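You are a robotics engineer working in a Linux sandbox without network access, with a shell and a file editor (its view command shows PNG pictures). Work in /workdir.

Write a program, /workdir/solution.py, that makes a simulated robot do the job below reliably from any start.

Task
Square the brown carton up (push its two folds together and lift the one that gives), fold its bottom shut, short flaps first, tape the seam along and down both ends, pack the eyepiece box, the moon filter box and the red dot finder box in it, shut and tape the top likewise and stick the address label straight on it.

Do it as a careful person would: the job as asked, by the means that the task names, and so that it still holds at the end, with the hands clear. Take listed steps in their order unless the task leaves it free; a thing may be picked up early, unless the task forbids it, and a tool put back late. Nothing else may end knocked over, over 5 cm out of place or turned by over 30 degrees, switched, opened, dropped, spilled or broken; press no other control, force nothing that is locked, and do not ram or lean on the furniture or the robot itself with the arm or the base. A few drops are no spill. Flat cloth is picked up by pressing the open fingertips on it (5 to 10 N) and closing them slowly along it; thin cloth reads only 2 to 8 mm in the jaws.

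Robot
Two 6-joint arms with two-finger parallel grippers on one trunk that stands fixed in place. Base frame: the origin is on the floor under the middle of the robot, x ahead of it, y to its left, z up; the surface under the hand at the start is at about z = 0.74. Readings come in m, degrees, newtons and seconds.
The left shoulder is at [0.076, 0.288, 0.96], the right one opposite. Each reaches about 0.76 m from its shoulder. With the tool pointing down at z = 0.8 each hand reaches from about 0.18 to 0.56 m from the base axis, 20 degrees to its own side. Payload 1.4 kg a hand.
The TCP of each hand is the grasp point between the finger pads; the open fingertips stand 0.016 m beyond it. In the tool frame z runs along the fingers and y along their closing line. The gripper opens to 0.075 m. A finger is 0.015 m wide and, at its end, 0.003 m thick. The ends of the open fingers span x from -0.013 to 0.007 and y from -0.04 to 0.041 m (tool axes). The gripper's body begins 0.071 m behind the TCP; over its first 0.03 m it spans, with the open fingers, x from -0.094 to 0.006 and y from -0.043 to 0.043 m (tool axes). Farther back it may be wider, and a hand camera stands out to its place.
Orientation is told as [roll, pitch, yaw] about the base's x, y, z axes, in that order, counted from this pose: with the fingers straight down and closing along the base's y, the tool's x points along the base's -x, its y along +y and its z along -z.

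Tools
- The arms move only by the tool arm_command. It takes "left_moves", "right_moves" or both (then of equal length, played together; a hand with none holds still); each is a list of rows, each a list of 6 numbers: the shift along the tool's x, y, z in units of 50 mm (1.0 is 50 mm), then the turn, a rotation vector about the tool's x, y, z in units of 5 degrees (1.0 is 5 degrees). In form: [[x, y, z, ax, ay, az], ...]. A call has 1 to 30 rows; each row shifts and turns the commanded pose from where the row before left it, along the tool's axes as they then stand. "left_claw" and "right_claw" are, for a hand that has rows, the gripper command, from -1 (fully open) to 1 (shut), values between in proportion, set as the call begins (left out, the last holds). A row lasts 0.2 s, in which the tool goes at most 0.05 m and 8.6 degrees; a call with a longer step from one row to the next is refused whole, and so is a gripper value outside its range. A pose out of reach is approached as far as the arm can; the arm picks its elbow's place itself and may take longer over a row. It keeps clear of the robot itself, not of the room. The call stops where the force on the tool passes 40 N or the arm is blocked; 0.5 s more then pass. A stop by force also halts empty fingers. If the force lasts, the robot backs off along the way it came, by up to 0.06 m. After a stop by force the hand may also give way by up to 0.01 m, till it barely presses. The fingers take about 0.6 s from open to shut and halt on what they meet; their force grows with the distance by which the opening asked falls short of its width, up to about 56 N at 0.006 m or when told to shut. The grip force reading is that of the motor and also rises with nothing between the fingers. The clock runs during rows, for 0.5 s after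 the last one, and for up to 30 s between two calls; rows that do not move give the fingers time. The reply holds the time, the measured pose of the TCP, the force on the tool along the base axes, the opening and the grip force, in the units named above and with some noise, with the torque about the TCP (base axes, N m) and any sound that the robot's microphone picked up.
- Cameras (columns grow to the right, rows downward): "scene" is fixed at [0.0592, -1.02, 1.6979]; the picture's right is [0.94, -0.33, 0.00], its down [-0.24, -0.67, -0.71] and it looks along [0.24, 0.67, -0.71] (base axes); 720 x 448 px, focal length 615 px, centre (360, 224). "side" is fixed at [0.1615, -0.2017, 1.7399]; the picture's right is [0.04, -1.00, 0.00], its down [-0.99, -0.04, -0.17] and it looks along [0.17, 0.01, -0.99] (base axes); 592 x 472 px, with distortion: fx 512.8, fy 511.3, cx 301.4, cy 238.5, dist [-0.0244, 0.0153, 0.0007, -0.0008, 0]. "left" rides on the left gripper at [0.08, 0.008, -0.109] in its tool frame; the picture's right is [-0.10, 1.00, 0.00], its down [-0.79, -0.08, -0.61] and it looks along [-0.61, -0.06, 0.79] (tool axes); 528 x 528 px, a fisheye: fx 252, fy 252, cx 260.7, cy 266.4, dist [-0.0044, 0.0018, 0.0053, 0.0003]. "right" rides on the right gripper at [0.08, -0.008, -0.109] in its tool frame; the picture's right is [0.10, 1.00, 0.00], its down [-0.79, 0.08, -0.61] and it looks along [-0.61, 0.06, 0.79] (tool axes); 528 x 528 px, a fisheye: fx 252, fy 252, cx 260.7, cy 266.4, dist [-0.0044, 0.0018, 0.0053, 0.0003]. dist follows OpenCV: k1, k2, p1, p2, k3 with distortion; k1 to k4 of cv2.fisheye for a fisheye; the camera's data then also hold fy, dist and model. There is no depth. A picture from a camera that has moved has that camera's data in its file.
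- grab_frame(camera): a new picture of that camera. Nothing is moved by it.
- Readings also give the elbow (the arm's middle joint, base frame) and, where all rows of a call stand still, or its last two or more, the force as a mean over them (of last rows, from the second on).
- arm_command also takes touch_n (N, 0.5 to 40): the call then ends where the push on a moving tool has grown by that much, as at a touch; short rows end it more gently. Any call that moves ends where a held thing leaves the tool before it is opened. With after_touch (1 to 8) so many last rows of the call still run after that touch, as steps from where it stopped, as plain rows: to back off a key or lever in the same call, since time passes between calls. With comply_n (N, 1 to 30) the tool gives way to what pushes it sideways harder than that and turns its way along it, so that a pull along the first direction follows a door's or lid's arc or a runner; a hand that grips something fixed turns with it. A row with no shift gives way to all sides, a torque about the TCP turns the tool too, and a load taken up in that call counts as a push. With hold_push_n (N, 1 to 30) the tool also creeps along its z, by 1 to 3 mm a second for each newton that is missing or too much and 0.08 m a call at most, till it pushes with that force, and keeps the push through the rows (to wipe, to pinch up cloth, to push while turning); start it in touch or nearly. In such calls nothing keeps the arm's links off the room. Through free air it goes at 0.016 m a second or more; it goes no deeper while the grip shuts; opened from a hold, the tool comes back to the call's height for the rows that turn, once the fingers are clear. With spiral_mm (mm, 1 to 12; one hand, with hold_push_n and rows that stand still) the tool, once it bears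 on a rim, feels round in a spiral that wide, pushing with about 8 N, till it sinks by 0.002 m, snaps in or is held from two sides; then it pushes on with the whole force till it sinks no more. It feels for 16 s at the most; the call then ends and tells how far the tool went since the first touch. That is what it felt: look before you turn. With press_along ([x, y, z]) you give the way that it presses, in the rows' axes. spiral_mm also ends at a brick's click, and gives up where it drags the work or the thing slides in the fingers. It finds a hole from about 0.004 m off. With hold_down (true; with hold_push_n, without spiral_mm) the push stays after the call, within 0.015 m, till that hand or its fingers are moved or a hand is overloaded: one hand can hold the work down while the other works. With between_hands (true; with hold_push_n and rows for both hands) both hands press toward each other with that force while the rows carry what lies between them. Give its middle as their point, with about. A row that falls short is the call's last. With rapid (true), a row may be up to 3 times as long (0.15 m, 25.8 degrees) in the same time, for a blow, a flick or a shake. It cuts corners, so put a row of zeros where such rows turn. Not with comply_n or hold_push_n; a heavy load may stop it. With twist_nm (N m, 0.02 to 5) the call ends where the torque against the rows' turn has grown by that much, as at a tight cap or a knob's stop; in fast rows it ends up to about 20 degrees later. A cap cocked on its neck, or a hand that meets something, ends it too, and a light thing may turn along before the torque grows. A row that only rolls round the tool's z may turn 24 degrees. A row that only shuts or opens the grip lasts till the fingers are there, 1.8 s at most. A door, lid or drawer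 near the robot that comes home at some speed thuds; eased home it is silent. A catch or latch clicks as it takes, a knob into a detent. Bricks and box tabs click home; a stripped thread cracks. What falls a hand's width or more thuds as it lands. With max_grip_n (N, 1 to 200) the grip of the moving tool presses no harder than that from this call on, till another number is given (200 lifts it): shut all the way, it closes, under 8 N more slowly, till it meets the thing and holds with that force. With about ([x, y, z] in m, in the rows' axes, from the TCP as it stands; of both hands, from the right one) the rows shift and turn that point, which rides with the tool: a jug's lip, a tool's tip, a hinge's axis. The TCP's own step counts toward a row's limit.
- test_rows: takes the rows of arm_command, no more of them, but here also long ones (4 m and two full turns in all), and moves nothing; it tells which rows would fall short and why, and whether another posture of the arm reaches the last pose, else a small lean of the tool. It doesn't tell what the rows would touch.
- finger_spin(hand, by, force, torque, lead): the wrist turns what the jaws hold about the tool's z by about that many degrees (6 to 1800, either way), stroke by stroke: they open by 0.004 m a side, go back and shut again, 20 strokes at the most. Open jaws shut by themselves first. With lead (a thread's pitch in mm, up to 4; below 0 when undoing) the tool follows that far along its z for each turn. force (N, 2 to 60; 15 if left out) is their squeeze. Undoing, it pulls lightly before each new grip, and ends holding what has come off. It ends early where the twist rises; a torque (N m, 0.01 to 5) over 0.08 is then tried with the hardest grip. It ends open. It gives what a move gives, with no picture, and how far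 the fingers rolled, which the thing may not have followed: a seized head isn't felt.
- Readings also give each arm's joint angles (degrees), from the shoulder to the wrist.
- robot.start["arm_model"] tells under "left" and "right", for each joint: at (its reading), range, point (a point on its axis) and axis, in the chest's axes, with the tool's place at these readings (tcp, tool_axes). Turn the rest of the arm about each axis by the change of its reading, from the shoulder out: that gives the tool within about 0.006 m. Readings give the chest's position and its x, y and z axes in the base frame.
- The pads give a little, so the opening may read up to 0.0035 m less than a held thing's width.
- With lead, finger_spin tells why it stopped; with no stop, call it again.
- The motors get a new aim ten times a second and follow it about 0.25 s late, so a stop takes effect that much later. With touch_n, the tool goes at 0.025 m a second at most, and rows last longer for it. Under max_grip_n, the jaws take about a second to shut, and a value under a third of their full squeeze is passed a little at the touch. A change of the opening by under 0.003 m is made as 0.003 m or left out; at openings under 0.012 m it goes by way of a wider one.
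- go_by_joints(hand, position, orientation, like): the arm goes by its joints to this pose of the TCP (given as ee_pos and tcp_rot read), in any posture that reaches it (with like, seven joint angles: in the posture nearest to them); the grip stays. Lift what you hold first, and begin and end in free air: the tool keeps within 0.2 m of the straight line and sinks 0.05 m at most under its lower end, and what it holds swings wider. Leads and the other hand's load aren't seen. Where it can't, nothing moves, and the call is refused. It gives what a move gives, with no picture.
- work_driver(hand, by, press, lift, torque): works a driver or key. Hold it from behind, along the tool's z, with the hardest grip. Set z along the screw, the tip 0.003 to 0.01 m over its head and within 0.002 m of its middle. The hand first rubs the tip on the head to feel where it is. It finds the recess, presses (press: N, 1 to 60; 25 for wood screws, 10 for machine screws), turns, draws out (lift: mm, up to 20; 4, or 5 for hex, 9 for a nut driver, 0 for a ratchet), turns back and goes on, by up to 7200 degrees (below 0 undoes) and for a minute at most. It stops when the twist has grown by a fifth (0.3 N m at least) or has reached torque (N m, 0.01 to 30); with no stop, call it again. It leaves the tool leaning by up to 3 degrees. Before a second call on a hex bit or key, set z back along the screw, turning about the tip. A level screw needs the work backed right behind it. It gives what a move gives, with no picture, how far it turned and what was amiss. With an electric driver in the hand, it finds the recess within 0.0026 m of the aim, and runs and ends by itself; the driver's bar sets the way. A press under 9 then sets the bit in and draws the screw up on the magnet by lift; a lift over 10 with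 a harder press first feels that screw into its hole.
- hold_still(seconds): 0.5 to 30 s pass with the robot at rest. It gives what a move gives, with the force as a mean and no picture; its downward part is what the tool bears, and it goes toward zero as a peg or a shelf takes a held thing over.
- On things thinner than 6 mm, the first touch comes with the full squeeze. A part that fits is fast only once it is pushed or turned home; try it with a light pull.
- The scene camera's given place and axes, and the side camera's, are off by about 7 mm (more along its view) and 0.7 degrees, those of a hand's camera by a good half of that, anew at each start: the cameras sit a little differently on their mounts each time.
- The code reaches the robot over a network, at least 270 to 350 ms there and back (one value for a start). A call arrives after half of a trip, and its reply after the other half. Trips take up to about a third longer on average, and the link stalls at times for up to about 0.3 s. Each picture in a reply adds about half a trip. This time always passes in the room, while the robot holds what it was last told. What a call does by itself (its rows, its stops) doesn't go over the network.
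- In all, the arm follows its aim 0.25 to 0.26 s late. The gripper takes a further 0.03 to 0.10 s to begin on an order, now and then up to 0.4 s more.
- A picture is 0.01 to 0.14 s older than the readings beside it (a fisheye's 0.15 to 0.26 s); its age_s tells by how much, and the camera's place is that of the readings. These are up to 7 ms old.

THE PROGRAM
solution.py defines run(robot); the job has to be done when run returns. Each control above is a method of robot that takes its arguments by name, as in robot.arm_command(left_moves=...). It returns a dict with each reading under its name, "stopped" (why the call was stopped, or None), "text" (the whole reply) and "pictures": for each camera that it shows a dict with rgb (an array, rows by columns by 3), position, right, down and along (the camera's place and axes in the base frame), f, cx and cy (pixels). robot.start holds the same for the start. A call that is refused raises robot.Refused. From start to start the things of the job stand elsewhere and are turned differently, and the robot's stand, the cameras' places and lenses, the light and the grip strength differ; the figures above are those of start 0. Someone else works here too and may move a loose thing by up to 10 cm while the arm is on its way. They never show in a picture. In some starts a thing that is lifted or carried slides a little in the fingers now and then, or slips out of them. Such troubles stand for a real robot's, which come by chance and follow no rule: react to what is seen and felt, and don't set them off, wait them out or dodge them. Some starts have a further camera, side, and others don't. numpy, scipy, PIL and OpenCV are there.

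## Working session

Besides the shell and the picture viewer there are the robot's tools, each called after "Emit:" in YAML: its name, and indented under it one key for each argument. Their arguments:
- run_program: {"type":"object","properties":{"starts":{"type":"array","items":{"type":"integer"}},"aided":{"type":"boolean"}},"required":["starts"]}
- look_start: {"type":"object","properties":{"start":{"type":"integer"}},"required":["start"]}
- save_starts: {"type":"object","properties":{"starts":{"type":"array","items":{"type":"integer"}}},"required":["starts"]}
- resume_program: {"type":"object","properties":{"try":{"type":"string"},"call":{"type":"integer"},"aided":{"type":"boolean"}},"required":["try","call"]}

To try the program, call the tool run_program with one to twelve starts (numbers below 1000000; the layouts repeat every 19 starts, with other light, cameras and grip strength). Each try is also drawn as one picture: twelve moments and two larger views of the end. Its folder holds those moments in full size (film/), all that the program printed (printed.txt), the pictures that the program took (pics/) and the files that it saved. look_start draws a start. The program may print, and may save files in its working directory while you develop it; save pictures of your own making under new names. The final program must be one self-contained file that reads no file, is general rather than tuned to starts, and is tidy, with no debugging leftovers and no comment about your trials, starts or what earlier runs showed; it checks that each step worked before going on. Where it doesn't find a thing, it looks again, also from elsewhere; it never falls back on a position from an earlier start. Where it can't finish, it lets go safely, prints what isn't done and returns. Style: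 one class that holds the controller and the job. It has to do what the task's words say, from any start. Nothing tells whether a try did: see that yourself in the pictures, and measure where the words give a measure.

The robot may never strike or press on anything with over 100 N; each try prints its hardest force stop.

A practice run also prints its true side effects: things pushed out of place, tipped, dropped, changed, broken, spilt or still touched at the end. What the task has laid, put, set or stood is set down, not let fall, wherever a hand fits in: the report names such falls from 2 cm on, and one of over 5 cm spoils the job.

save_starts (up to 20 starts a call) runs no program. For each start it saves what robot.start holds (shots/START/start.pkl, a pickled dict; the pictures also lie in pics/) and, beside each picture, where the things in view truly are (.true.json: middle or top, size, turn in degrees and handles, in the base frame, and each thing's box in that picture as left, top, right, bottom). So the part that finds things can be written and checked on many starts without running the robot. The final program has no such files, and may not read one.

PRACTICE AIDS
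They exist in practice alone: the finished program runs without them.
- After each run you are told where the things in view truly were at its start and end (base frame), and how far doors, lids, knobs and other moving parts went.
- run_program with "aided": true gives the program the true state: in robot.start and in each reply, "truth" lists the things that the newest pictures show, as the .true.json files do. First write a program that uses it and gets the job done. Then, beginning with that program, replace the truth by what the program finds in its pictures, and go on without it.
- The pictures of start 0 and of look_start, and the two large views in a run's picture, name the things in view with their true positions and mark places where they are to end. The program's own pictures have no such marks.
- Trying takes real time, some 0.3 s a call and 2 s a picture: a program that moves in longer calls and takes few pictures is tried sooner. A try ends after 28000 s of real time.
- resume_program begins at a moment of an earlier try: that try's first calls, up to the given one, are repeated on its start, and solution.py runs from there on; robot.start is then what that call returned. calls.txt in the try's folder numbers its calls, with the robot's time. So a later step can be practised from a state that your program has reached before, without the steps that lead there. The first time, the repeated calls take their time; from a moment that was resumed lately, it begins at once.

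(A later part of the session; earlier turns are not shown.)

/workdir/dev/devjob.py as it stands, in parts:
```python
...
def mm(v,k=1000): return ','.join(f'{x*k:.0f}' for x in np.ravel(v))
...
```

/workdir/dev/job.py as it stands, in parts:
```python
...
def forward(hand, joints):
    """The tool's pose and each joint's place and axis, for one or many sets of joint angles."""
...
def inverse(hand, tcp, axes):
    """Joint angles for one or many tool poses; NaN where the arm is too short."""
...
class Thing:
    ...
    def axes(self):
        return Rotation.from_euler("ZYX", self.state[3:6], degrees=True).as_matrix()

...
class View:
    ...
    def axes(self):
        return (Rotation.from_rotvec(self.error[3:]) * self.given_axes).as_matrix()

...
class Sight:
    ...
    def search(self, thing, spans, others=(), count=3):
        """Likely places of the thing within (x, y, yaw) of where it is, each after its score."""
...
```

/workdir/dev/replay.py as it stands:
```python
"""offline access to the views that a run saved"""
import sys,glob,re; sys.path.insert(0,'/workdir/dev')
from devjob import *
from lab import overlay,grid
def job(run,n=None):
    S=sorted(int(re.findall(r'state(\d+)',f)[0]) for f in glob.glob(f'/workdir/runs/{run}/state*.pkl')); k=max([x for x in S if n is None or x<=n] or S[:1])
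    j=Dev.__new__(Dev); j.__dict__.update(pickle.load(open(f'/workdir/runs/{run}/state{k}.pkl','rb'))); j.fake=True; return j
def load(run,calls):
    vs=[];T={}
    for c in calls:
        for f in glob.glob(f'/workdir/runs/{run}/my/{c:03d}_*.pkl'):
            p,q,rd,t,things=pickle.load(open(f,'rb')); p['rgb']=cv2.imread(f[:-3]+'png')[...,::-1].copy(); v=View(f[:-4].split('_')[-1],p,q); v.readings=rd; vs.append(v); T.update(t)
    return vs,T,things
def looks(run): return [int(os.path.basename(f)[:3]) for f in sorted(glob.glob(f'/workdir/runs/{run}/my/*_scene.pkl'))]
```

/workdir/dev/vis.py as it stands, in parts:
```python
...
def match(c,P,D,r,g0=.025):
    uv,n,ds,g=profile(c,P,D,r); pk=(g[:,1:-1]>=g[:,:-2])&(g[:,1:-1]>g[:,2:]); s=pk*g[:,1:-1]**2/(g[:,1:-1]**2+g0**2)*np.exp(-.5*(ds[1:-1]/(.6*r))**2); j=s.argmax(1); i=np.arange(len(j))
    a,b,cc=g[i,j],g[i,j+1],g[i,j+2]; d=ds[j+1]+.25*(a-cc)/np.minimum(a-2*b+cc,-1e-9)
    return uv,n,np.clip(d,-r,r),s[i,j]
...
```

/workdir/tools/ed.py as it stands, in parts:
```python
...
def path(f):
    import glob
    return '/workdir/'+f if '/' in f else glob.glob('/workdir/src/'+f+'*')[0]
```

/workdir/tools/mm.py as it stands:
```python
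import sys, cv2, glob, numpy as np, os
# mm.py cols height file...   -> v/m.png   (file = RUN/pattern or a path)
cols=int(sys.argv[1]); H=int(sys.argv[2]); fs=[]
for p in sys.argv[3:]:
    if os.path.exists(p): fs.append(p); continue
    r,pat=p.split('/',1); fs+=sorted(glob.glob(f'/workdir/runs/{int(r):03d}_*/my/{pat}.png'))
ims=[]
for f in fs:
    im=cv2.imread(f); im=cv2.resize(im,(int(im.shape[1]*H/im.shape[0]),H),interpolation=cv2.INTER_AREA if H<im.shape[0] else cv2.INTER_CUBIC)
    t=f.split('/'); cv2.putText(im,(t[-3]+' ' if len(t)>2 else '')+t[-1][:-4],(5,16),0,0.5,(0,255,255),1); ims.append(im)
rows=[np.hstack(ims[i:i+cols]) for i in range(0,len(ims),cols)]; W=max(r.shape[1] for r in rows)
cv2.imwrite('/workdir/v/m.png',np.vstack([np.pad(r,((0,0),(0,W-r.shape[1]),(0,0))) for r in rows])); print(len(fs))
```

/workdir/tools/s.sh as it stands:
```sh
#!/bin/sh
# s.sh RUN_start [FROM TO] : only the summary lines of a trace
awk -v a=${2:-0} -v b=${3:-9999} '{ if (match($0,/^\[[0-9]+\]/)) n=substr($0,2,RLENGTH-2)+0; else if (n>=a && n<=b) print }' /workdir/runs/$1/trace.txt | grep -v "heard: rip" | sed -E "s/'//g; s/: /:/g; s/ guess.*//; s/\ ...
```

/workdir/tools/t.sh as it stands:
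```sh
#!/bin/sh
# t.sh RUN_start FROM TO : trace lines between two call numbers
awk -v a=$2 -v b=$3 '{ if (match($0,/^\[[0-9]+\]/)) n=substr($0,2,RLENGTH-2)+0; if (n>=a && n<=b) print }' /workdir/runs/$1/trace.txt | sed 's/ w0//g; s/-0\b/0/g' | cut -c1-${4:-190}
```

```bash
cd /workdir && tools/t.sh 068_start2 58 66 150 | sed 's/|l/\t|l/' ; tools/t.sh 068_start5 174 192 190 | sed -E 's/\|l [^|]*\|/|/; s/ w22//; s/held.*hd/hd/'
```

```text
[58] 163 travel 	|l 373,1,928 e4,4,-3 F-1,0,-2 |r 322,-214,990 e3,-6,4 F1,-1,-1 
  track 61 sc52 at 335,-155,746 y-103 err -3,-3,0 y0.2 W2/2 fl 0,0,0,0 {} guess 6,-6,0 y-2
  61 push_f l10.6/t30a70c167 r3.9/t6a-103c167
[62] 170 travel 	|l 371,32,787 e1,-8,9 F-3,1,1 |r 292,-326,780 e6,17,1 F0,0,2 
[63] 172 feel 	|l 367,36,753 e3,-11,12 F0,0,1 |r 292,-326,762 e8,18,10 F-1,-2,12 C=355,-79,745,-103,2
[64] 174 push_f 	|l 367,28,754 e3,-3,6 F1,0,0 |r 305,-275,765 e-2,10,2 F0,-2,-1 C=356,-81,745,-103,2
[65] 176 push_f 	|l 377,22,760 e2,-9,9 F-3,2,0 |r 297,-312,763 e11,22,2 F1,0,1 C=349,-96,745,-103,2
[66] 178 push_f 	|l 379,36,778 e0,-7,-3 F0,0,-2 |r 296,-317,782 e1,16,-5 F-1,1,0 C=349,-96,742,-103,0
[174] 346 settle |r 580,-288,1042 e-1,3,-41 F1,1,-6 hd 6,-1,-9 G=574,-303,985,126,91
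[175] 349 lay_ta |r 580,-288,1042 e-1,3,-41 F1,0,-4 hd 5,-1,-9 C=382,-180,866,-50,90 bB=79 fB=79
[176] 351 lay_ta |r 580,-288,1042 e-1,2,-40 F1,-1,-5 hd 5,-1,-9 bB=90 fB=90 rB=90
[177] 355 lay_ta |r 558,-269,1044 e36,-41,-7 F6,-7,-4 hd 3,-3,-12 G=555,-288,990,125,91
[178] 357 lay_ta |r 557,-264,1102 e35,-37,-25 F5,-5,-5 hd 3,-3,-12 C=380,-176,869,-50,90 G=554,-283,1048,121,92
     > heard: rip
[179] 359 round_ |r 543,-248,1112 e-1,1,-37 F-1,0,-5 hd 5,0,-9 C=381,-178,866,-50,90 G=533,-258,1056,134,90
     > heard: rip
  edge 179 miss 52,11,10 bias -1,2,4
[180] 361 lay_ta |r 537,-242,1103 e0,-2,-16 F2,-2,1 hd 4,-2,-11 G=525,-255,1048,136,89
[181] 364 lay_ta |r 501,-201,1117 e4,-2,11 F3,0,4 hd 1,0,-9 G=498,-220,1065,127,90
[182] 366 lay_ta |r 501,-201,1117 e4,-2,11 F2,-1,3 hd 1,0,-9 
  182 lay_ta l0.3/t63a105c171
[183] 368 travel |r 501,-201,1117 e4,-2,11 F2,-1,4 hd 1,-1,-9 
[184] 373 lay_ta |r 325,3,1093 e7,-5,16 F1,-1,4 hd -3,3,-6 G=344,-36,1069,-49,90
     > heard: snap, rip, rip, rip, rip
[185] 374 settle |r 324,3,1093 e7,-5,16 F0,-1,3 hd -3,3,-6 
[186] 377 lay_ta |r 324,3,1093 e6,-5,16 F-1,0,4 hd -2,4,-6 
[187] 379 lay_ta |r 306,25,1091 e1,-5,-13 F0,-1,-2 hd -3,5,-6 G=325,-14,1067,-50,90
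[188] 383 round_ |r 290,44,1068 e-5,1,-21 F0,0,-3 hd -4,8,-7 G=307,9,1041,-48,91
  edge 188 miss 3,2,0 bias -1,2,4
[189] 386 lay_ta |r 297,33,1017 e-15,25,-6 F-4,3,-3 hd -5,8,-7 C=383,-181,866,-49,90 G=312,-3,991,-50,90
     > heard: rip
[190] 389 lay_ta |r 336,-6,1063 e-18,22,-34 F-4,4,-4 hd -1,9,-6 G=346,-32,1023,-44,92
     > heard: snap
[191] 392 lay_ta |r 282,54,1119 e-1,4,-36 F1,-1,-4 hd -3,8,-6 G=300,19,1091,-47,91
[192] 395 lay_ta |r 282,54,1119 e-1,4,-36 F0,0,-4 hd -2,8,-6 
  192 put rinf/t10a177c0
```

```bash
cd /workdir; cat dev/roller.py dev/faces.py
```

```text
import sys; sys.path.insert(0,'/workdir/dev')
from replay import *
run=sys.argv[1]; a,b=map(int,sys.argv[2:4])
j=job(run,a); L=[]
f=open(f'/workdir/runs/{run}/log.pkl','rb')
while 1:
    try: L.append(pickle.load(f))
    except EOFError: break
T=dict(j.T); held=in_tool(Thing(gun_parts, ZERO), *TAPING_GRIP)
for n,c,aim,r in L:
    for t in r.get('truth') or []: T[t['name'].replace('brown carton ','')]=t
    if not a<=n<=b or c!='arm_command': continue
    j.reading=r; g=lambda k:vec(*T[k]['centre'])
    c=(g('brown carton')+g('back wall'))/2; x=unit((g('left wall')-g('right wall'))*(X+Y)); x*=np.sign(x[1]); A=np.column_stack([x,np.cross(Z,x),Z]); c[2]+=HINGE[0]+PLY
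    arm=j.arm(RIGHT); G=arm.axes@held.axes; gc=g('red tape gun') if any(t['name']=='red tape gun' for t in r['truth']) else arm.tcp+arm.axes@held.centre
    v=A.T@G[:,0]; P=lambda p:mm((gc+G@p-c)@A)
    print(n,'roller',P(ROLLER),'blade',P(vec(.13,-.026,0)),'reel',P(REEL),'butt',P(BUTT),f'tilt {np.degrees(np.arctan2(-v[0],-v[2])):.0f}','F',mm((vec(*r['right_force'])+4.5*Z)@A,1),r.get('heard',''))
"""faces.py RUN:CALL(scene call of a track) ... -> rectified end walls and top of the carton in each view (2 px/mm)"""
import sys; sys.path.insert(0,'/workdir/dev')
from replay import *
rows=[]
for arg in sys.argv[1:]:
    r,n=arg.split(':'); n=int(n); run=glob.glob(f'/workdir/runs/{int(r):03d}_*')[0].split('/')[-1]
    j=job(run,n); vs,T,_=load(run,[n-2,n-1,n]); s=j.sight(vs); c=j.carton
    (c,),sc=s.fit([c],[np.r_[ON_TABLE,0,0,3]],j.boxes('carton','table'),keep=True)
    H=HINGE[0]+PLY; E=LENGTH/2+PLY; row=[]
    for v in s.views:
        for name,o,a,b,n_,(la,lb) in (('+x',E*X,Y,-Z,X,(.08,.06)),('-x',-E*X,Y,-Z,-X,(.08,.06)),('top',H*Z,X,Y,Z,(.12,.06))):
            o,a,b,n_=c.centre+c.axes@o,c.axes@a,c.axes@b,c.axes@n_
            if dot(unit(v.eye-o),n_)<.15: continue
            g=o+np.arange(-la,la,.0005)[None,:,None]*a+np.arange(-lb,lb,.0005)[:,None,None]*b
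            im=np.ascontiguousarray(sample(v.rgb,v.project(g))[...,::-1]); im=np.uint8(255*(im/255.)**.7)
            if name!='top':
                for d in range(0,110,10): y=int((lb-H)*2000+d*2); cv2.line(im,(0,y),(14 if d%50 else 40,y),(0,255,255),1)
            cv2.putText(im,f'{arg} {v.name[0]} {name}',(50,14),0,.45,(0,255,255),1); row.append(im)
    rows.append(np.hstack(row))
W=max(r.shape[1] for r in rows); cv2.imwrite('/workdir/v/m.png',np.vstack([np.pad(r,((0,0),(0,W-r.shape[1]),(0,0))) for r in rows]))
```

```bash
cd /workdir && for s in 5 12 17; do tools/s.sh 068_start$s | grep -B1 "taped" | grep track | cut -d' ' -f3 | head -2 | tr '\n' ' '; done; python dev/faces.py 68:1 2>/dev/null; sed -i "s#run=glob.glob(f'/workdir/runs/{int(r):03d}_\*')\[0\].split('/')\[-1\]#r,_,st=r.partition('_'); run=glob.glob(f'/workdir/runs/{int(r):03d}_start{st or chr(42)}')[0].split('/')[-1]#" dev/faces.py; grep -n "partition" dev/faces.py | cut -c1-80
```

```text
203 253 219 274 246 296 6:    r,n=arg.split(':'); n=int(n); r,_,st=r.partition('_'); run=glob.glob(f'/wo
```

```bash
cd /workdir && python dev/faces.py 68_5:203 68_12:219 68_17:246 && python -c "
import cv2; im=cv2.imread('/workdir/v/m.png'); print(im.shape); cv2.imwrite('/workdir/v/m.png',cv2.resize(im,None,fx=.62,fy=.62,interpolation=cv2.INTER_AREA))"; python dev/roller.py 068_start5 177 190
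```

```text
(720, 2080, 3)
177 roller -116,19,-58 blade -142,18,-52 reel -198,15,32 butt -210,15,210 tilt -13 F -9,-0,1 
178 roller -115,15,-2 blade -141,14,4 reel -197,12,87 butt -211,13,265 tilt -13 F -7,-0,-0 rip
179 roller -68,22,18 blade -94,20,21 reel -158,13,98 butt -189,8,273 tilt -19 F 1,1,-0 rip
180 roller -59,28,11 blade -86,26,14 reel -151,18,90 butt -183,9,265 tilt -19 F -3,-1,5 
181 roller -42,19,10 blade -67,18,19 reel -114,15,108 butt -109,13,286 tilt -7 F -2,-2,9 
182 roller -42,19,10 blade -67,18,19 reel -114,15,108 butt -109,13,286 tilt -7 F -2,-1,8 
183 roller -41,18,10 blade -66,17,19 reel -113,14,108 butt -108,12,286 tilt -7 F -2,-0,8 
184 roller 77,14,9 blade 66,13,33 reel 100,13,128 butt 235,15,244 tilt 41 F -1,-0,9 snap, rip, rip, rip, rip
185 roller 77,14,9 blade 66,13,33 reel 100,13,128 butt 235,15,244 tilt 41 F -1,0,8 
186 roller 77,13,9 blade 67,12,33 reel 101,12,128 butt 236,14,244 tilt 41 F 1,1,8 
187 roller 102,15,8 blade 92,14,33 reel 129,13,127 butt 267,13,239 tilt 42 F -1,1,2 
188 roller 135,11,-19 blade 125,11,5 reel 159,11,100 butt 294,14,216 tilt 41 F 0,0,1 
189 roller 122,19,-68 blade 112,18,-43 reel 148,16,51 butt 287,12,163 tilt 42 F 5,0,1 rip
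190 roller 131,5,-47 blade 113,5,-28 reel 114,7,73 butt 204,12,226 tilt 22 F 6,-0,0 snap
```

View /workdir/v/m.png

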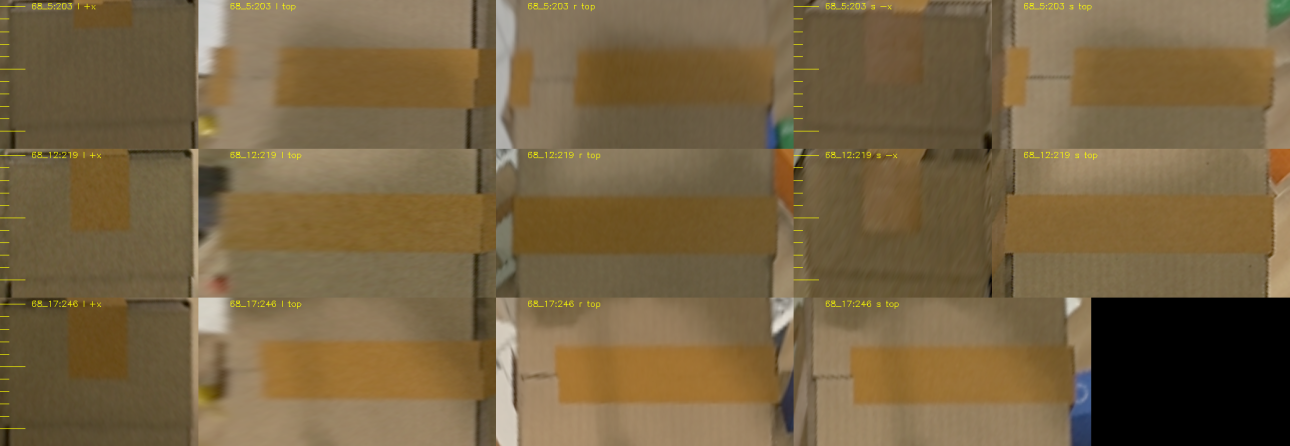

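```bash
cd /workdir && python dev/roller.py 068_start8 200 205 | cut -c1-130; python dev/roller.py 068_start17 219 233 | sed -E 's/blade.*tilt/tilt/'; tools/t.sh 068_start17 44 50 200
```

```text
200 roller -148,20,-67 blade -173,20,-60 reel -224,21,27 butt -226,22,205 tilt -9 F -1,-1,1 
201 roller -115,28,-67 blade -141,27,-61 reel -196,25,24 butt -205,26,202 tilt -12 F -9,0,1 
202 roller -115,26,-9 blade -140,26,-3 reel -195,24,81 butt -206,25,259 tilt -12 F -7,0,-0 
203 roller -88,27,12 blade -114,26,17 reel -173,23,99 butt -191,24,276 tilt -15 F 0,-0,0 
204 roller -62,33,12 blade -88,31,16 reel -151,25,94 butt -178,21,270 tilt -18 F -0,-0,4 
205 roller -40,21,10 blade -65,20,20 reel -110,20,110 butt -100,21,287 tilt -6 F -2,-1,10 
219 roller -143,-0,-60 tilt -10 F -2,-1,1 
220 roller -118,6,-56 tilt -11 F -9,-0,2 
221 roller -117,2,-2 tilt -13 F -7,-0,-1 rip
222 roller -69,9,16 tilt -18 F 0,-1,0 
223 roller -57,16,10 tilt -19 F -2,-1,3 
224 roller -37,7,10 tilt -7 F -2,0,8 snap, rip
225 roller -37,5,10 tilt -7 F -1,-0,7 
226 roller -37,5,10 tilt -7 F -1,-0,8 
227 roller 75,-4,8 tilt 41 F -2,0,8 rip, rip, rip, rip
228 roller 75,-4,8 tilt 41 F -1,-1,8 
229 roller 77,-4,8 tilt 41 F -1,0,7 
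230 roller 100,-1,8 tilt 42 F -1,-1,5 rip
231 roller 131,-1,-26 tilt 41 F 1,0,1 
232 roller 123,2,-73 tilt 42 F 5,-0,1 rip
233 roller 130,-13,-47 tilt 22 F 5,-2,1 snap
[45] 117 travel |l 173,-193,945 e-12,29,34 F1,1,-1 w45 |r 329,-390,1030 e-5,13,-2 F1,0,1 
     > stopped in row 23 (left hand): the arm was blocked (arm near the robot's body); the commanded pose is now the measured one
[46] 118 travel |l 181,-216,928 e-4,7,18 F-1,1,1 w45 |r 330,-398,1030 e-4,5,-1 F1,0,-1 
     > left hand out of reach, approached as far as the arm can: row 2 (row 2: the arm would meet the robot's body; short by 0.009 m and 0.0 degrees)
[47] 120 travel |l 182,-217,928 e-3,6,18 F-1,0,0 w45 |r 333,-402,1030 e0,0,-1 F-1,0,0 
     > left hand out of reach, approached as far as the arm can: row 1 (row 1: the arm would meet the robot's body; short by 0.018 m and 2.0 degrees)
  let go at 47
[48] 121 let_go |l 172,-202,960 e2,-5,-5 F0,-2,0 w45 |r 330,-403,1084 e1,-4,1 F0,-1,-2 
[49] 123 travel |l 206,-106,958 e1,-6,-2 F-1,-1,0 w45 |r 274,-270,1048 e3,-7,0 F1,0,1 
  track 54 sc60 at 336,-232,818 y-97 err -4,1,0 y0.7 W85/85 fl 0,0,0,0 {} guess 0,-2,0 y0
  54 stand_ l0.6/t35a-0c0 r0.2/t18a180c-104
```

```bash
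cd /workdir && tools/t.sh 068_start17 43 45 200 | head -5;  tools/t.sh 068_start17 55 68 170 | sed -E 's/\|r [^|]*w?[0-9]* / /' | head -24; cat > /tmp/b.py <<'E'
import sys; sys.path.insert(0,'/workdir/dev')
from replay import *
f=open('/workdir/runs/068_start17/log.pkl','rb')
while 1:
    n,c,aim,r=pickle.load(f)
    if n in(45,46,47):
        ax=Rotation.from_euler("xyz", r["left_tcp_rot"], degrees=True).as_matrix() @ TOOL_DOWN
        q=inverse(LEFT,vec(*r['left_ee_pos']),ax); a=forward(LEFT,q); print(n,np.degrees(q).round(),[mm(p) for p in a.pivots[2:5]],mm(a.tcp),'cam',mm(a.tcp+a.axes@vec(.088,.008,-.117)),'body',mm(a.tcp+a.axes@vec(-.09,0,-.08)))
    if n>47: break
E
python /tmp/b.py; ls runs/068_start17/film | head -3; python tools/mm.py 2 448 68/054_scene 2>&1 | tail -1
```

```text
[45] 117 travel |l 173,-193,945 e-12,29,34 F1,1,-1 w45 |r 329,-390,1030 e-5,13,-2 F1,0,1 
     > stopped in row 23 (left hand): the arm was blocked (arm near the robot's body); the commanded pose is now the measured one
[55] 139 travel |l 188,-169,912 e0,0,7 F0,0,1 w45  
     > left hand out of reach, approached as far as the arm can: row 7 (row 7: the arm would meet the robot's body; short by 0.004 m and 0.0 degrees)
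[56] 140 travel |l 188,-169,912 e-3,5,1 F1,1,0 w45  
     > left hand out of reach, approached as far as the arm can: row 1 (row 1: the arm would meet the robot's body; short by 0.006 m and 1.0 degrees)
[57] 141 travel |l 188,-169,912 e-3,6,1 F0,0,1 w45  
     > left hand out of reach, approached as far as the arm can: row 1 (row 1: the arm would meet the robot's body; short by 0.007 m and 1.0 degrees)
  let go at 57
[58] 142 let_go |l 174,-158,940 e2,-5,-9 F0,-1,-1 w45  
     > left hand out of reach, approached as far as the arm can: row 3 (row 3: the arm would meet the robot's body; short by 0.005 m and 0.0 degrees)
[59] 143 let_go |l 174,-158,940 e2,-5,-9 F0,-2,-2 w45  
     > left hand out of reach, approached as far as the arm can: row 1 (row 1: the arm would meet the robot's body; short by 0.011 m and 0.0 degrees)
[60] 146 travel |l 204,-103,963 e-2,0,3 F-1,-2,-1 w45  
  track 65 sc60 at 336,-232,818 y-97 err -4,1,0 y0.6 W85/85 fl 0,0,0,0 {} guess 0,0,0 y0
  65 stand_ l0.6/t35a-0c0 r0.2/t18a180c-104
[66] 161 travel |l 189,-170,912 e0,-2,7 F0,0,1 w45  
[67] 162 settle |l 189,-170,912 e1,-2,7 F1,-1,0 w45  
[68] 164 settle |l 235,-178,907 e-2,3,5 F0,2,2 w45  
45 [ 92.  31. 126. -58. 126. -75.] ['55,143,1186', '51,-8,984', '48,-81,972'] 177,-192,944 cam 183,-45,951 body 60,-178,970
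46 [ 91.  39. 120. -64. 125. -76.] ['58,114,1165', '56,-29,957', '55,-103,950'] 184,-214,928 cam 190,-67,929 body 67,-200,951
47 [ 90.  39. 120. -64. 125. -76.] ['58,113,1164', '57,-30,957', '57,-104,950'] 186,-215,928 cam 192,-69,928 body 69,-201,952
00_0s.png
01_76s.png
02_139s.png
1
```

```bash
cd /workdir && python - <<'E'
import cv2,numpy as np
a=cv2.imread('/workdir/runs/068_start17/film/02_139s.png'); b=cv2.imread('/workdir/start0/pics/000_side.png'); print(a.shape,b.shape)
b=cv2.resize(b,None,fx=a.shape[0]/b.shape[0],fy=a.shape[0]/b.shape[0]); cv2.imwrite('v/m.png',np.hstack([a,b])[:, :1300])
E
```

```text
(400, 640, 3) (472, 592, 3)
```

View /workdir/v/m.png

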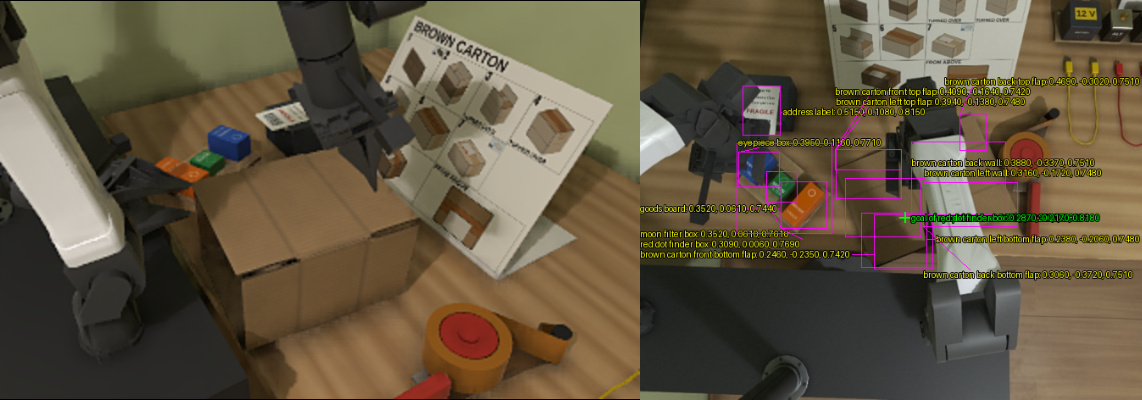

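```bash
cd /workdir && grep -B3 "force on the" runs/068_start17/trace.txt | cut -c1-170; python - <<'E'
import re
for s in (5,8,17):
    L=open(f'/workdir/runs/068_start{s}/trace.txt').read().split('\n'); T={}; out=[]; 
    for l in L:
        for k,v in re.findall(r'\b([lrfb][BT])=(-?\d+)',l): T[k]=int(v)
        if re.match(r'  \d+ bend',l):
            if out: print(s,head,' '.join(out))
            out=[]; head=re.sub(r'/t.*? |/t.*',' ',l.split('bend ')[1]); T0=dict(T)
        m=re.search(r'est (-?\d+) eff (\S+) bias (\S+)',l)
        if m:
            k=max(T,key=lambda k:T[k]-T0.get(k,0)) if T else ''; out.append(f'{m[1]}/{T.get(k,0)}/{float(m[2]):.0f}'); 
        if 'lay_ta' in l: break
    print(s,head,' '.join(out))
E
```

```text
     > heard: rip
[422] 852 round_ |l 364,-107,938 e29,-39,86 F0,-1,0 w54 |r 547,-285,1100 e9,-15,-38 F0,-0,-2 w22 held -4,0,4 hd -5,-1,3 C=375,-213,866,-45,90 G=548,-289,1051,139,89
     > heard: rip
     > stopped in row 6 (left hand): the force on the tool passed its limit at 40 N (the readings are from after the stop); the commanded pose is now the measured one
5 l1.3 r0.7  18/13/0 29/27/-1 44/42/-1 55/54/-1 67/67/-1 81/81/-0 100/100/-0
5 r3.4 l0.3  16/13/0 26/23/-1 38/36/-1 47/44/-0 57/55/0 67/65/1 77/75/2 93/92/2 104/103/2
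5 l3.0 r2.4  66/69/0 68/69/0 82/84/-0 81/84/-0 93/94/-0 94/94/-0 106/107/-0 107/107/-0 119/118/-0 117/118/-0 135/132/0 132/132/0 150/145/0 145/145/0 153/148/1 148/148/1
5 l0.6 r0.1  11/5/0 21/14/-0 22/14/-0 29/24/1 40/37/2 62/61/3 75/74/2 91/90/2
5 r1.0 l0.1  15/10/0 29/26/-1 42/40/-1 53/50/-1 68/64/-1 81/77/-1 88/83/-0
8 l1.2 r1.2  21/15/0 30/25/-1 41/37/-1 49/45/-1 59/56/-0 68/66/1 86/86/1 114/110/1
8 r5.3 l0.3  14/15/0 31/35/-0 46/50/-1 55/59/-1 64/68/-1 70/75/0 78/83/1 88/94/2 94/100/2 99/104/3
8 l0.6 r3.3  66/74/0 71/74/0 81/83/-0 79/83/-0 98/99/-0 95/99/-0 108/114/-0 111/114/-0 119/124/-0 123/124/-0 133/135/0 135/135/0 147/148/1 148/148/1 154/148/1 149/148/1
8 l0.2 r0.1  13/6/0 21/13/-1 22/13/-0 28/18/1 38/32/2 53/50/3 69/67/3 85/84/3 91/90/3
8 r1.0 l0.1  18/12/0 33/29/-1 47/44/-1 61/59/-1 74/73/-1 88/87/-1
17 l1.2 r0.5  16/12/0 31/29/-1 41/40/-1 50/49/-1 62/62/-0 76/77/-0 98/99/0
17 r4.2 l0.3  17/14/0 31/30/-1 43/41/-1 50/47/-1 54/51/-0 65/64/1 82/81/2 101/102/1
17 l0.6 r0.9  72/74/0 78/74/0 79/80/-1 92/80/-1 89/86/-1 106/86/-1 91/92/-1 117/92/-1 96/104/0 122/104/0 110/132/1 126/132/1 118/148/2 132/148/2 119/148/3 136/148/3 120/148/4 136/148/4 147/163/5 140/163/5 151/163/5 149/163/5
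17 l0.5 r0.3  13/8/0 21/16/-0 30/27/0 37/34/1 48/47/2 62/63/2 74/74/2 85/85/3 90/90/3
17 r1.8 l0.2  14/9/0 25/23/-1 38/37/-1 53/53/-1 68/68/-1 84/83/-1 91/90/-1
```

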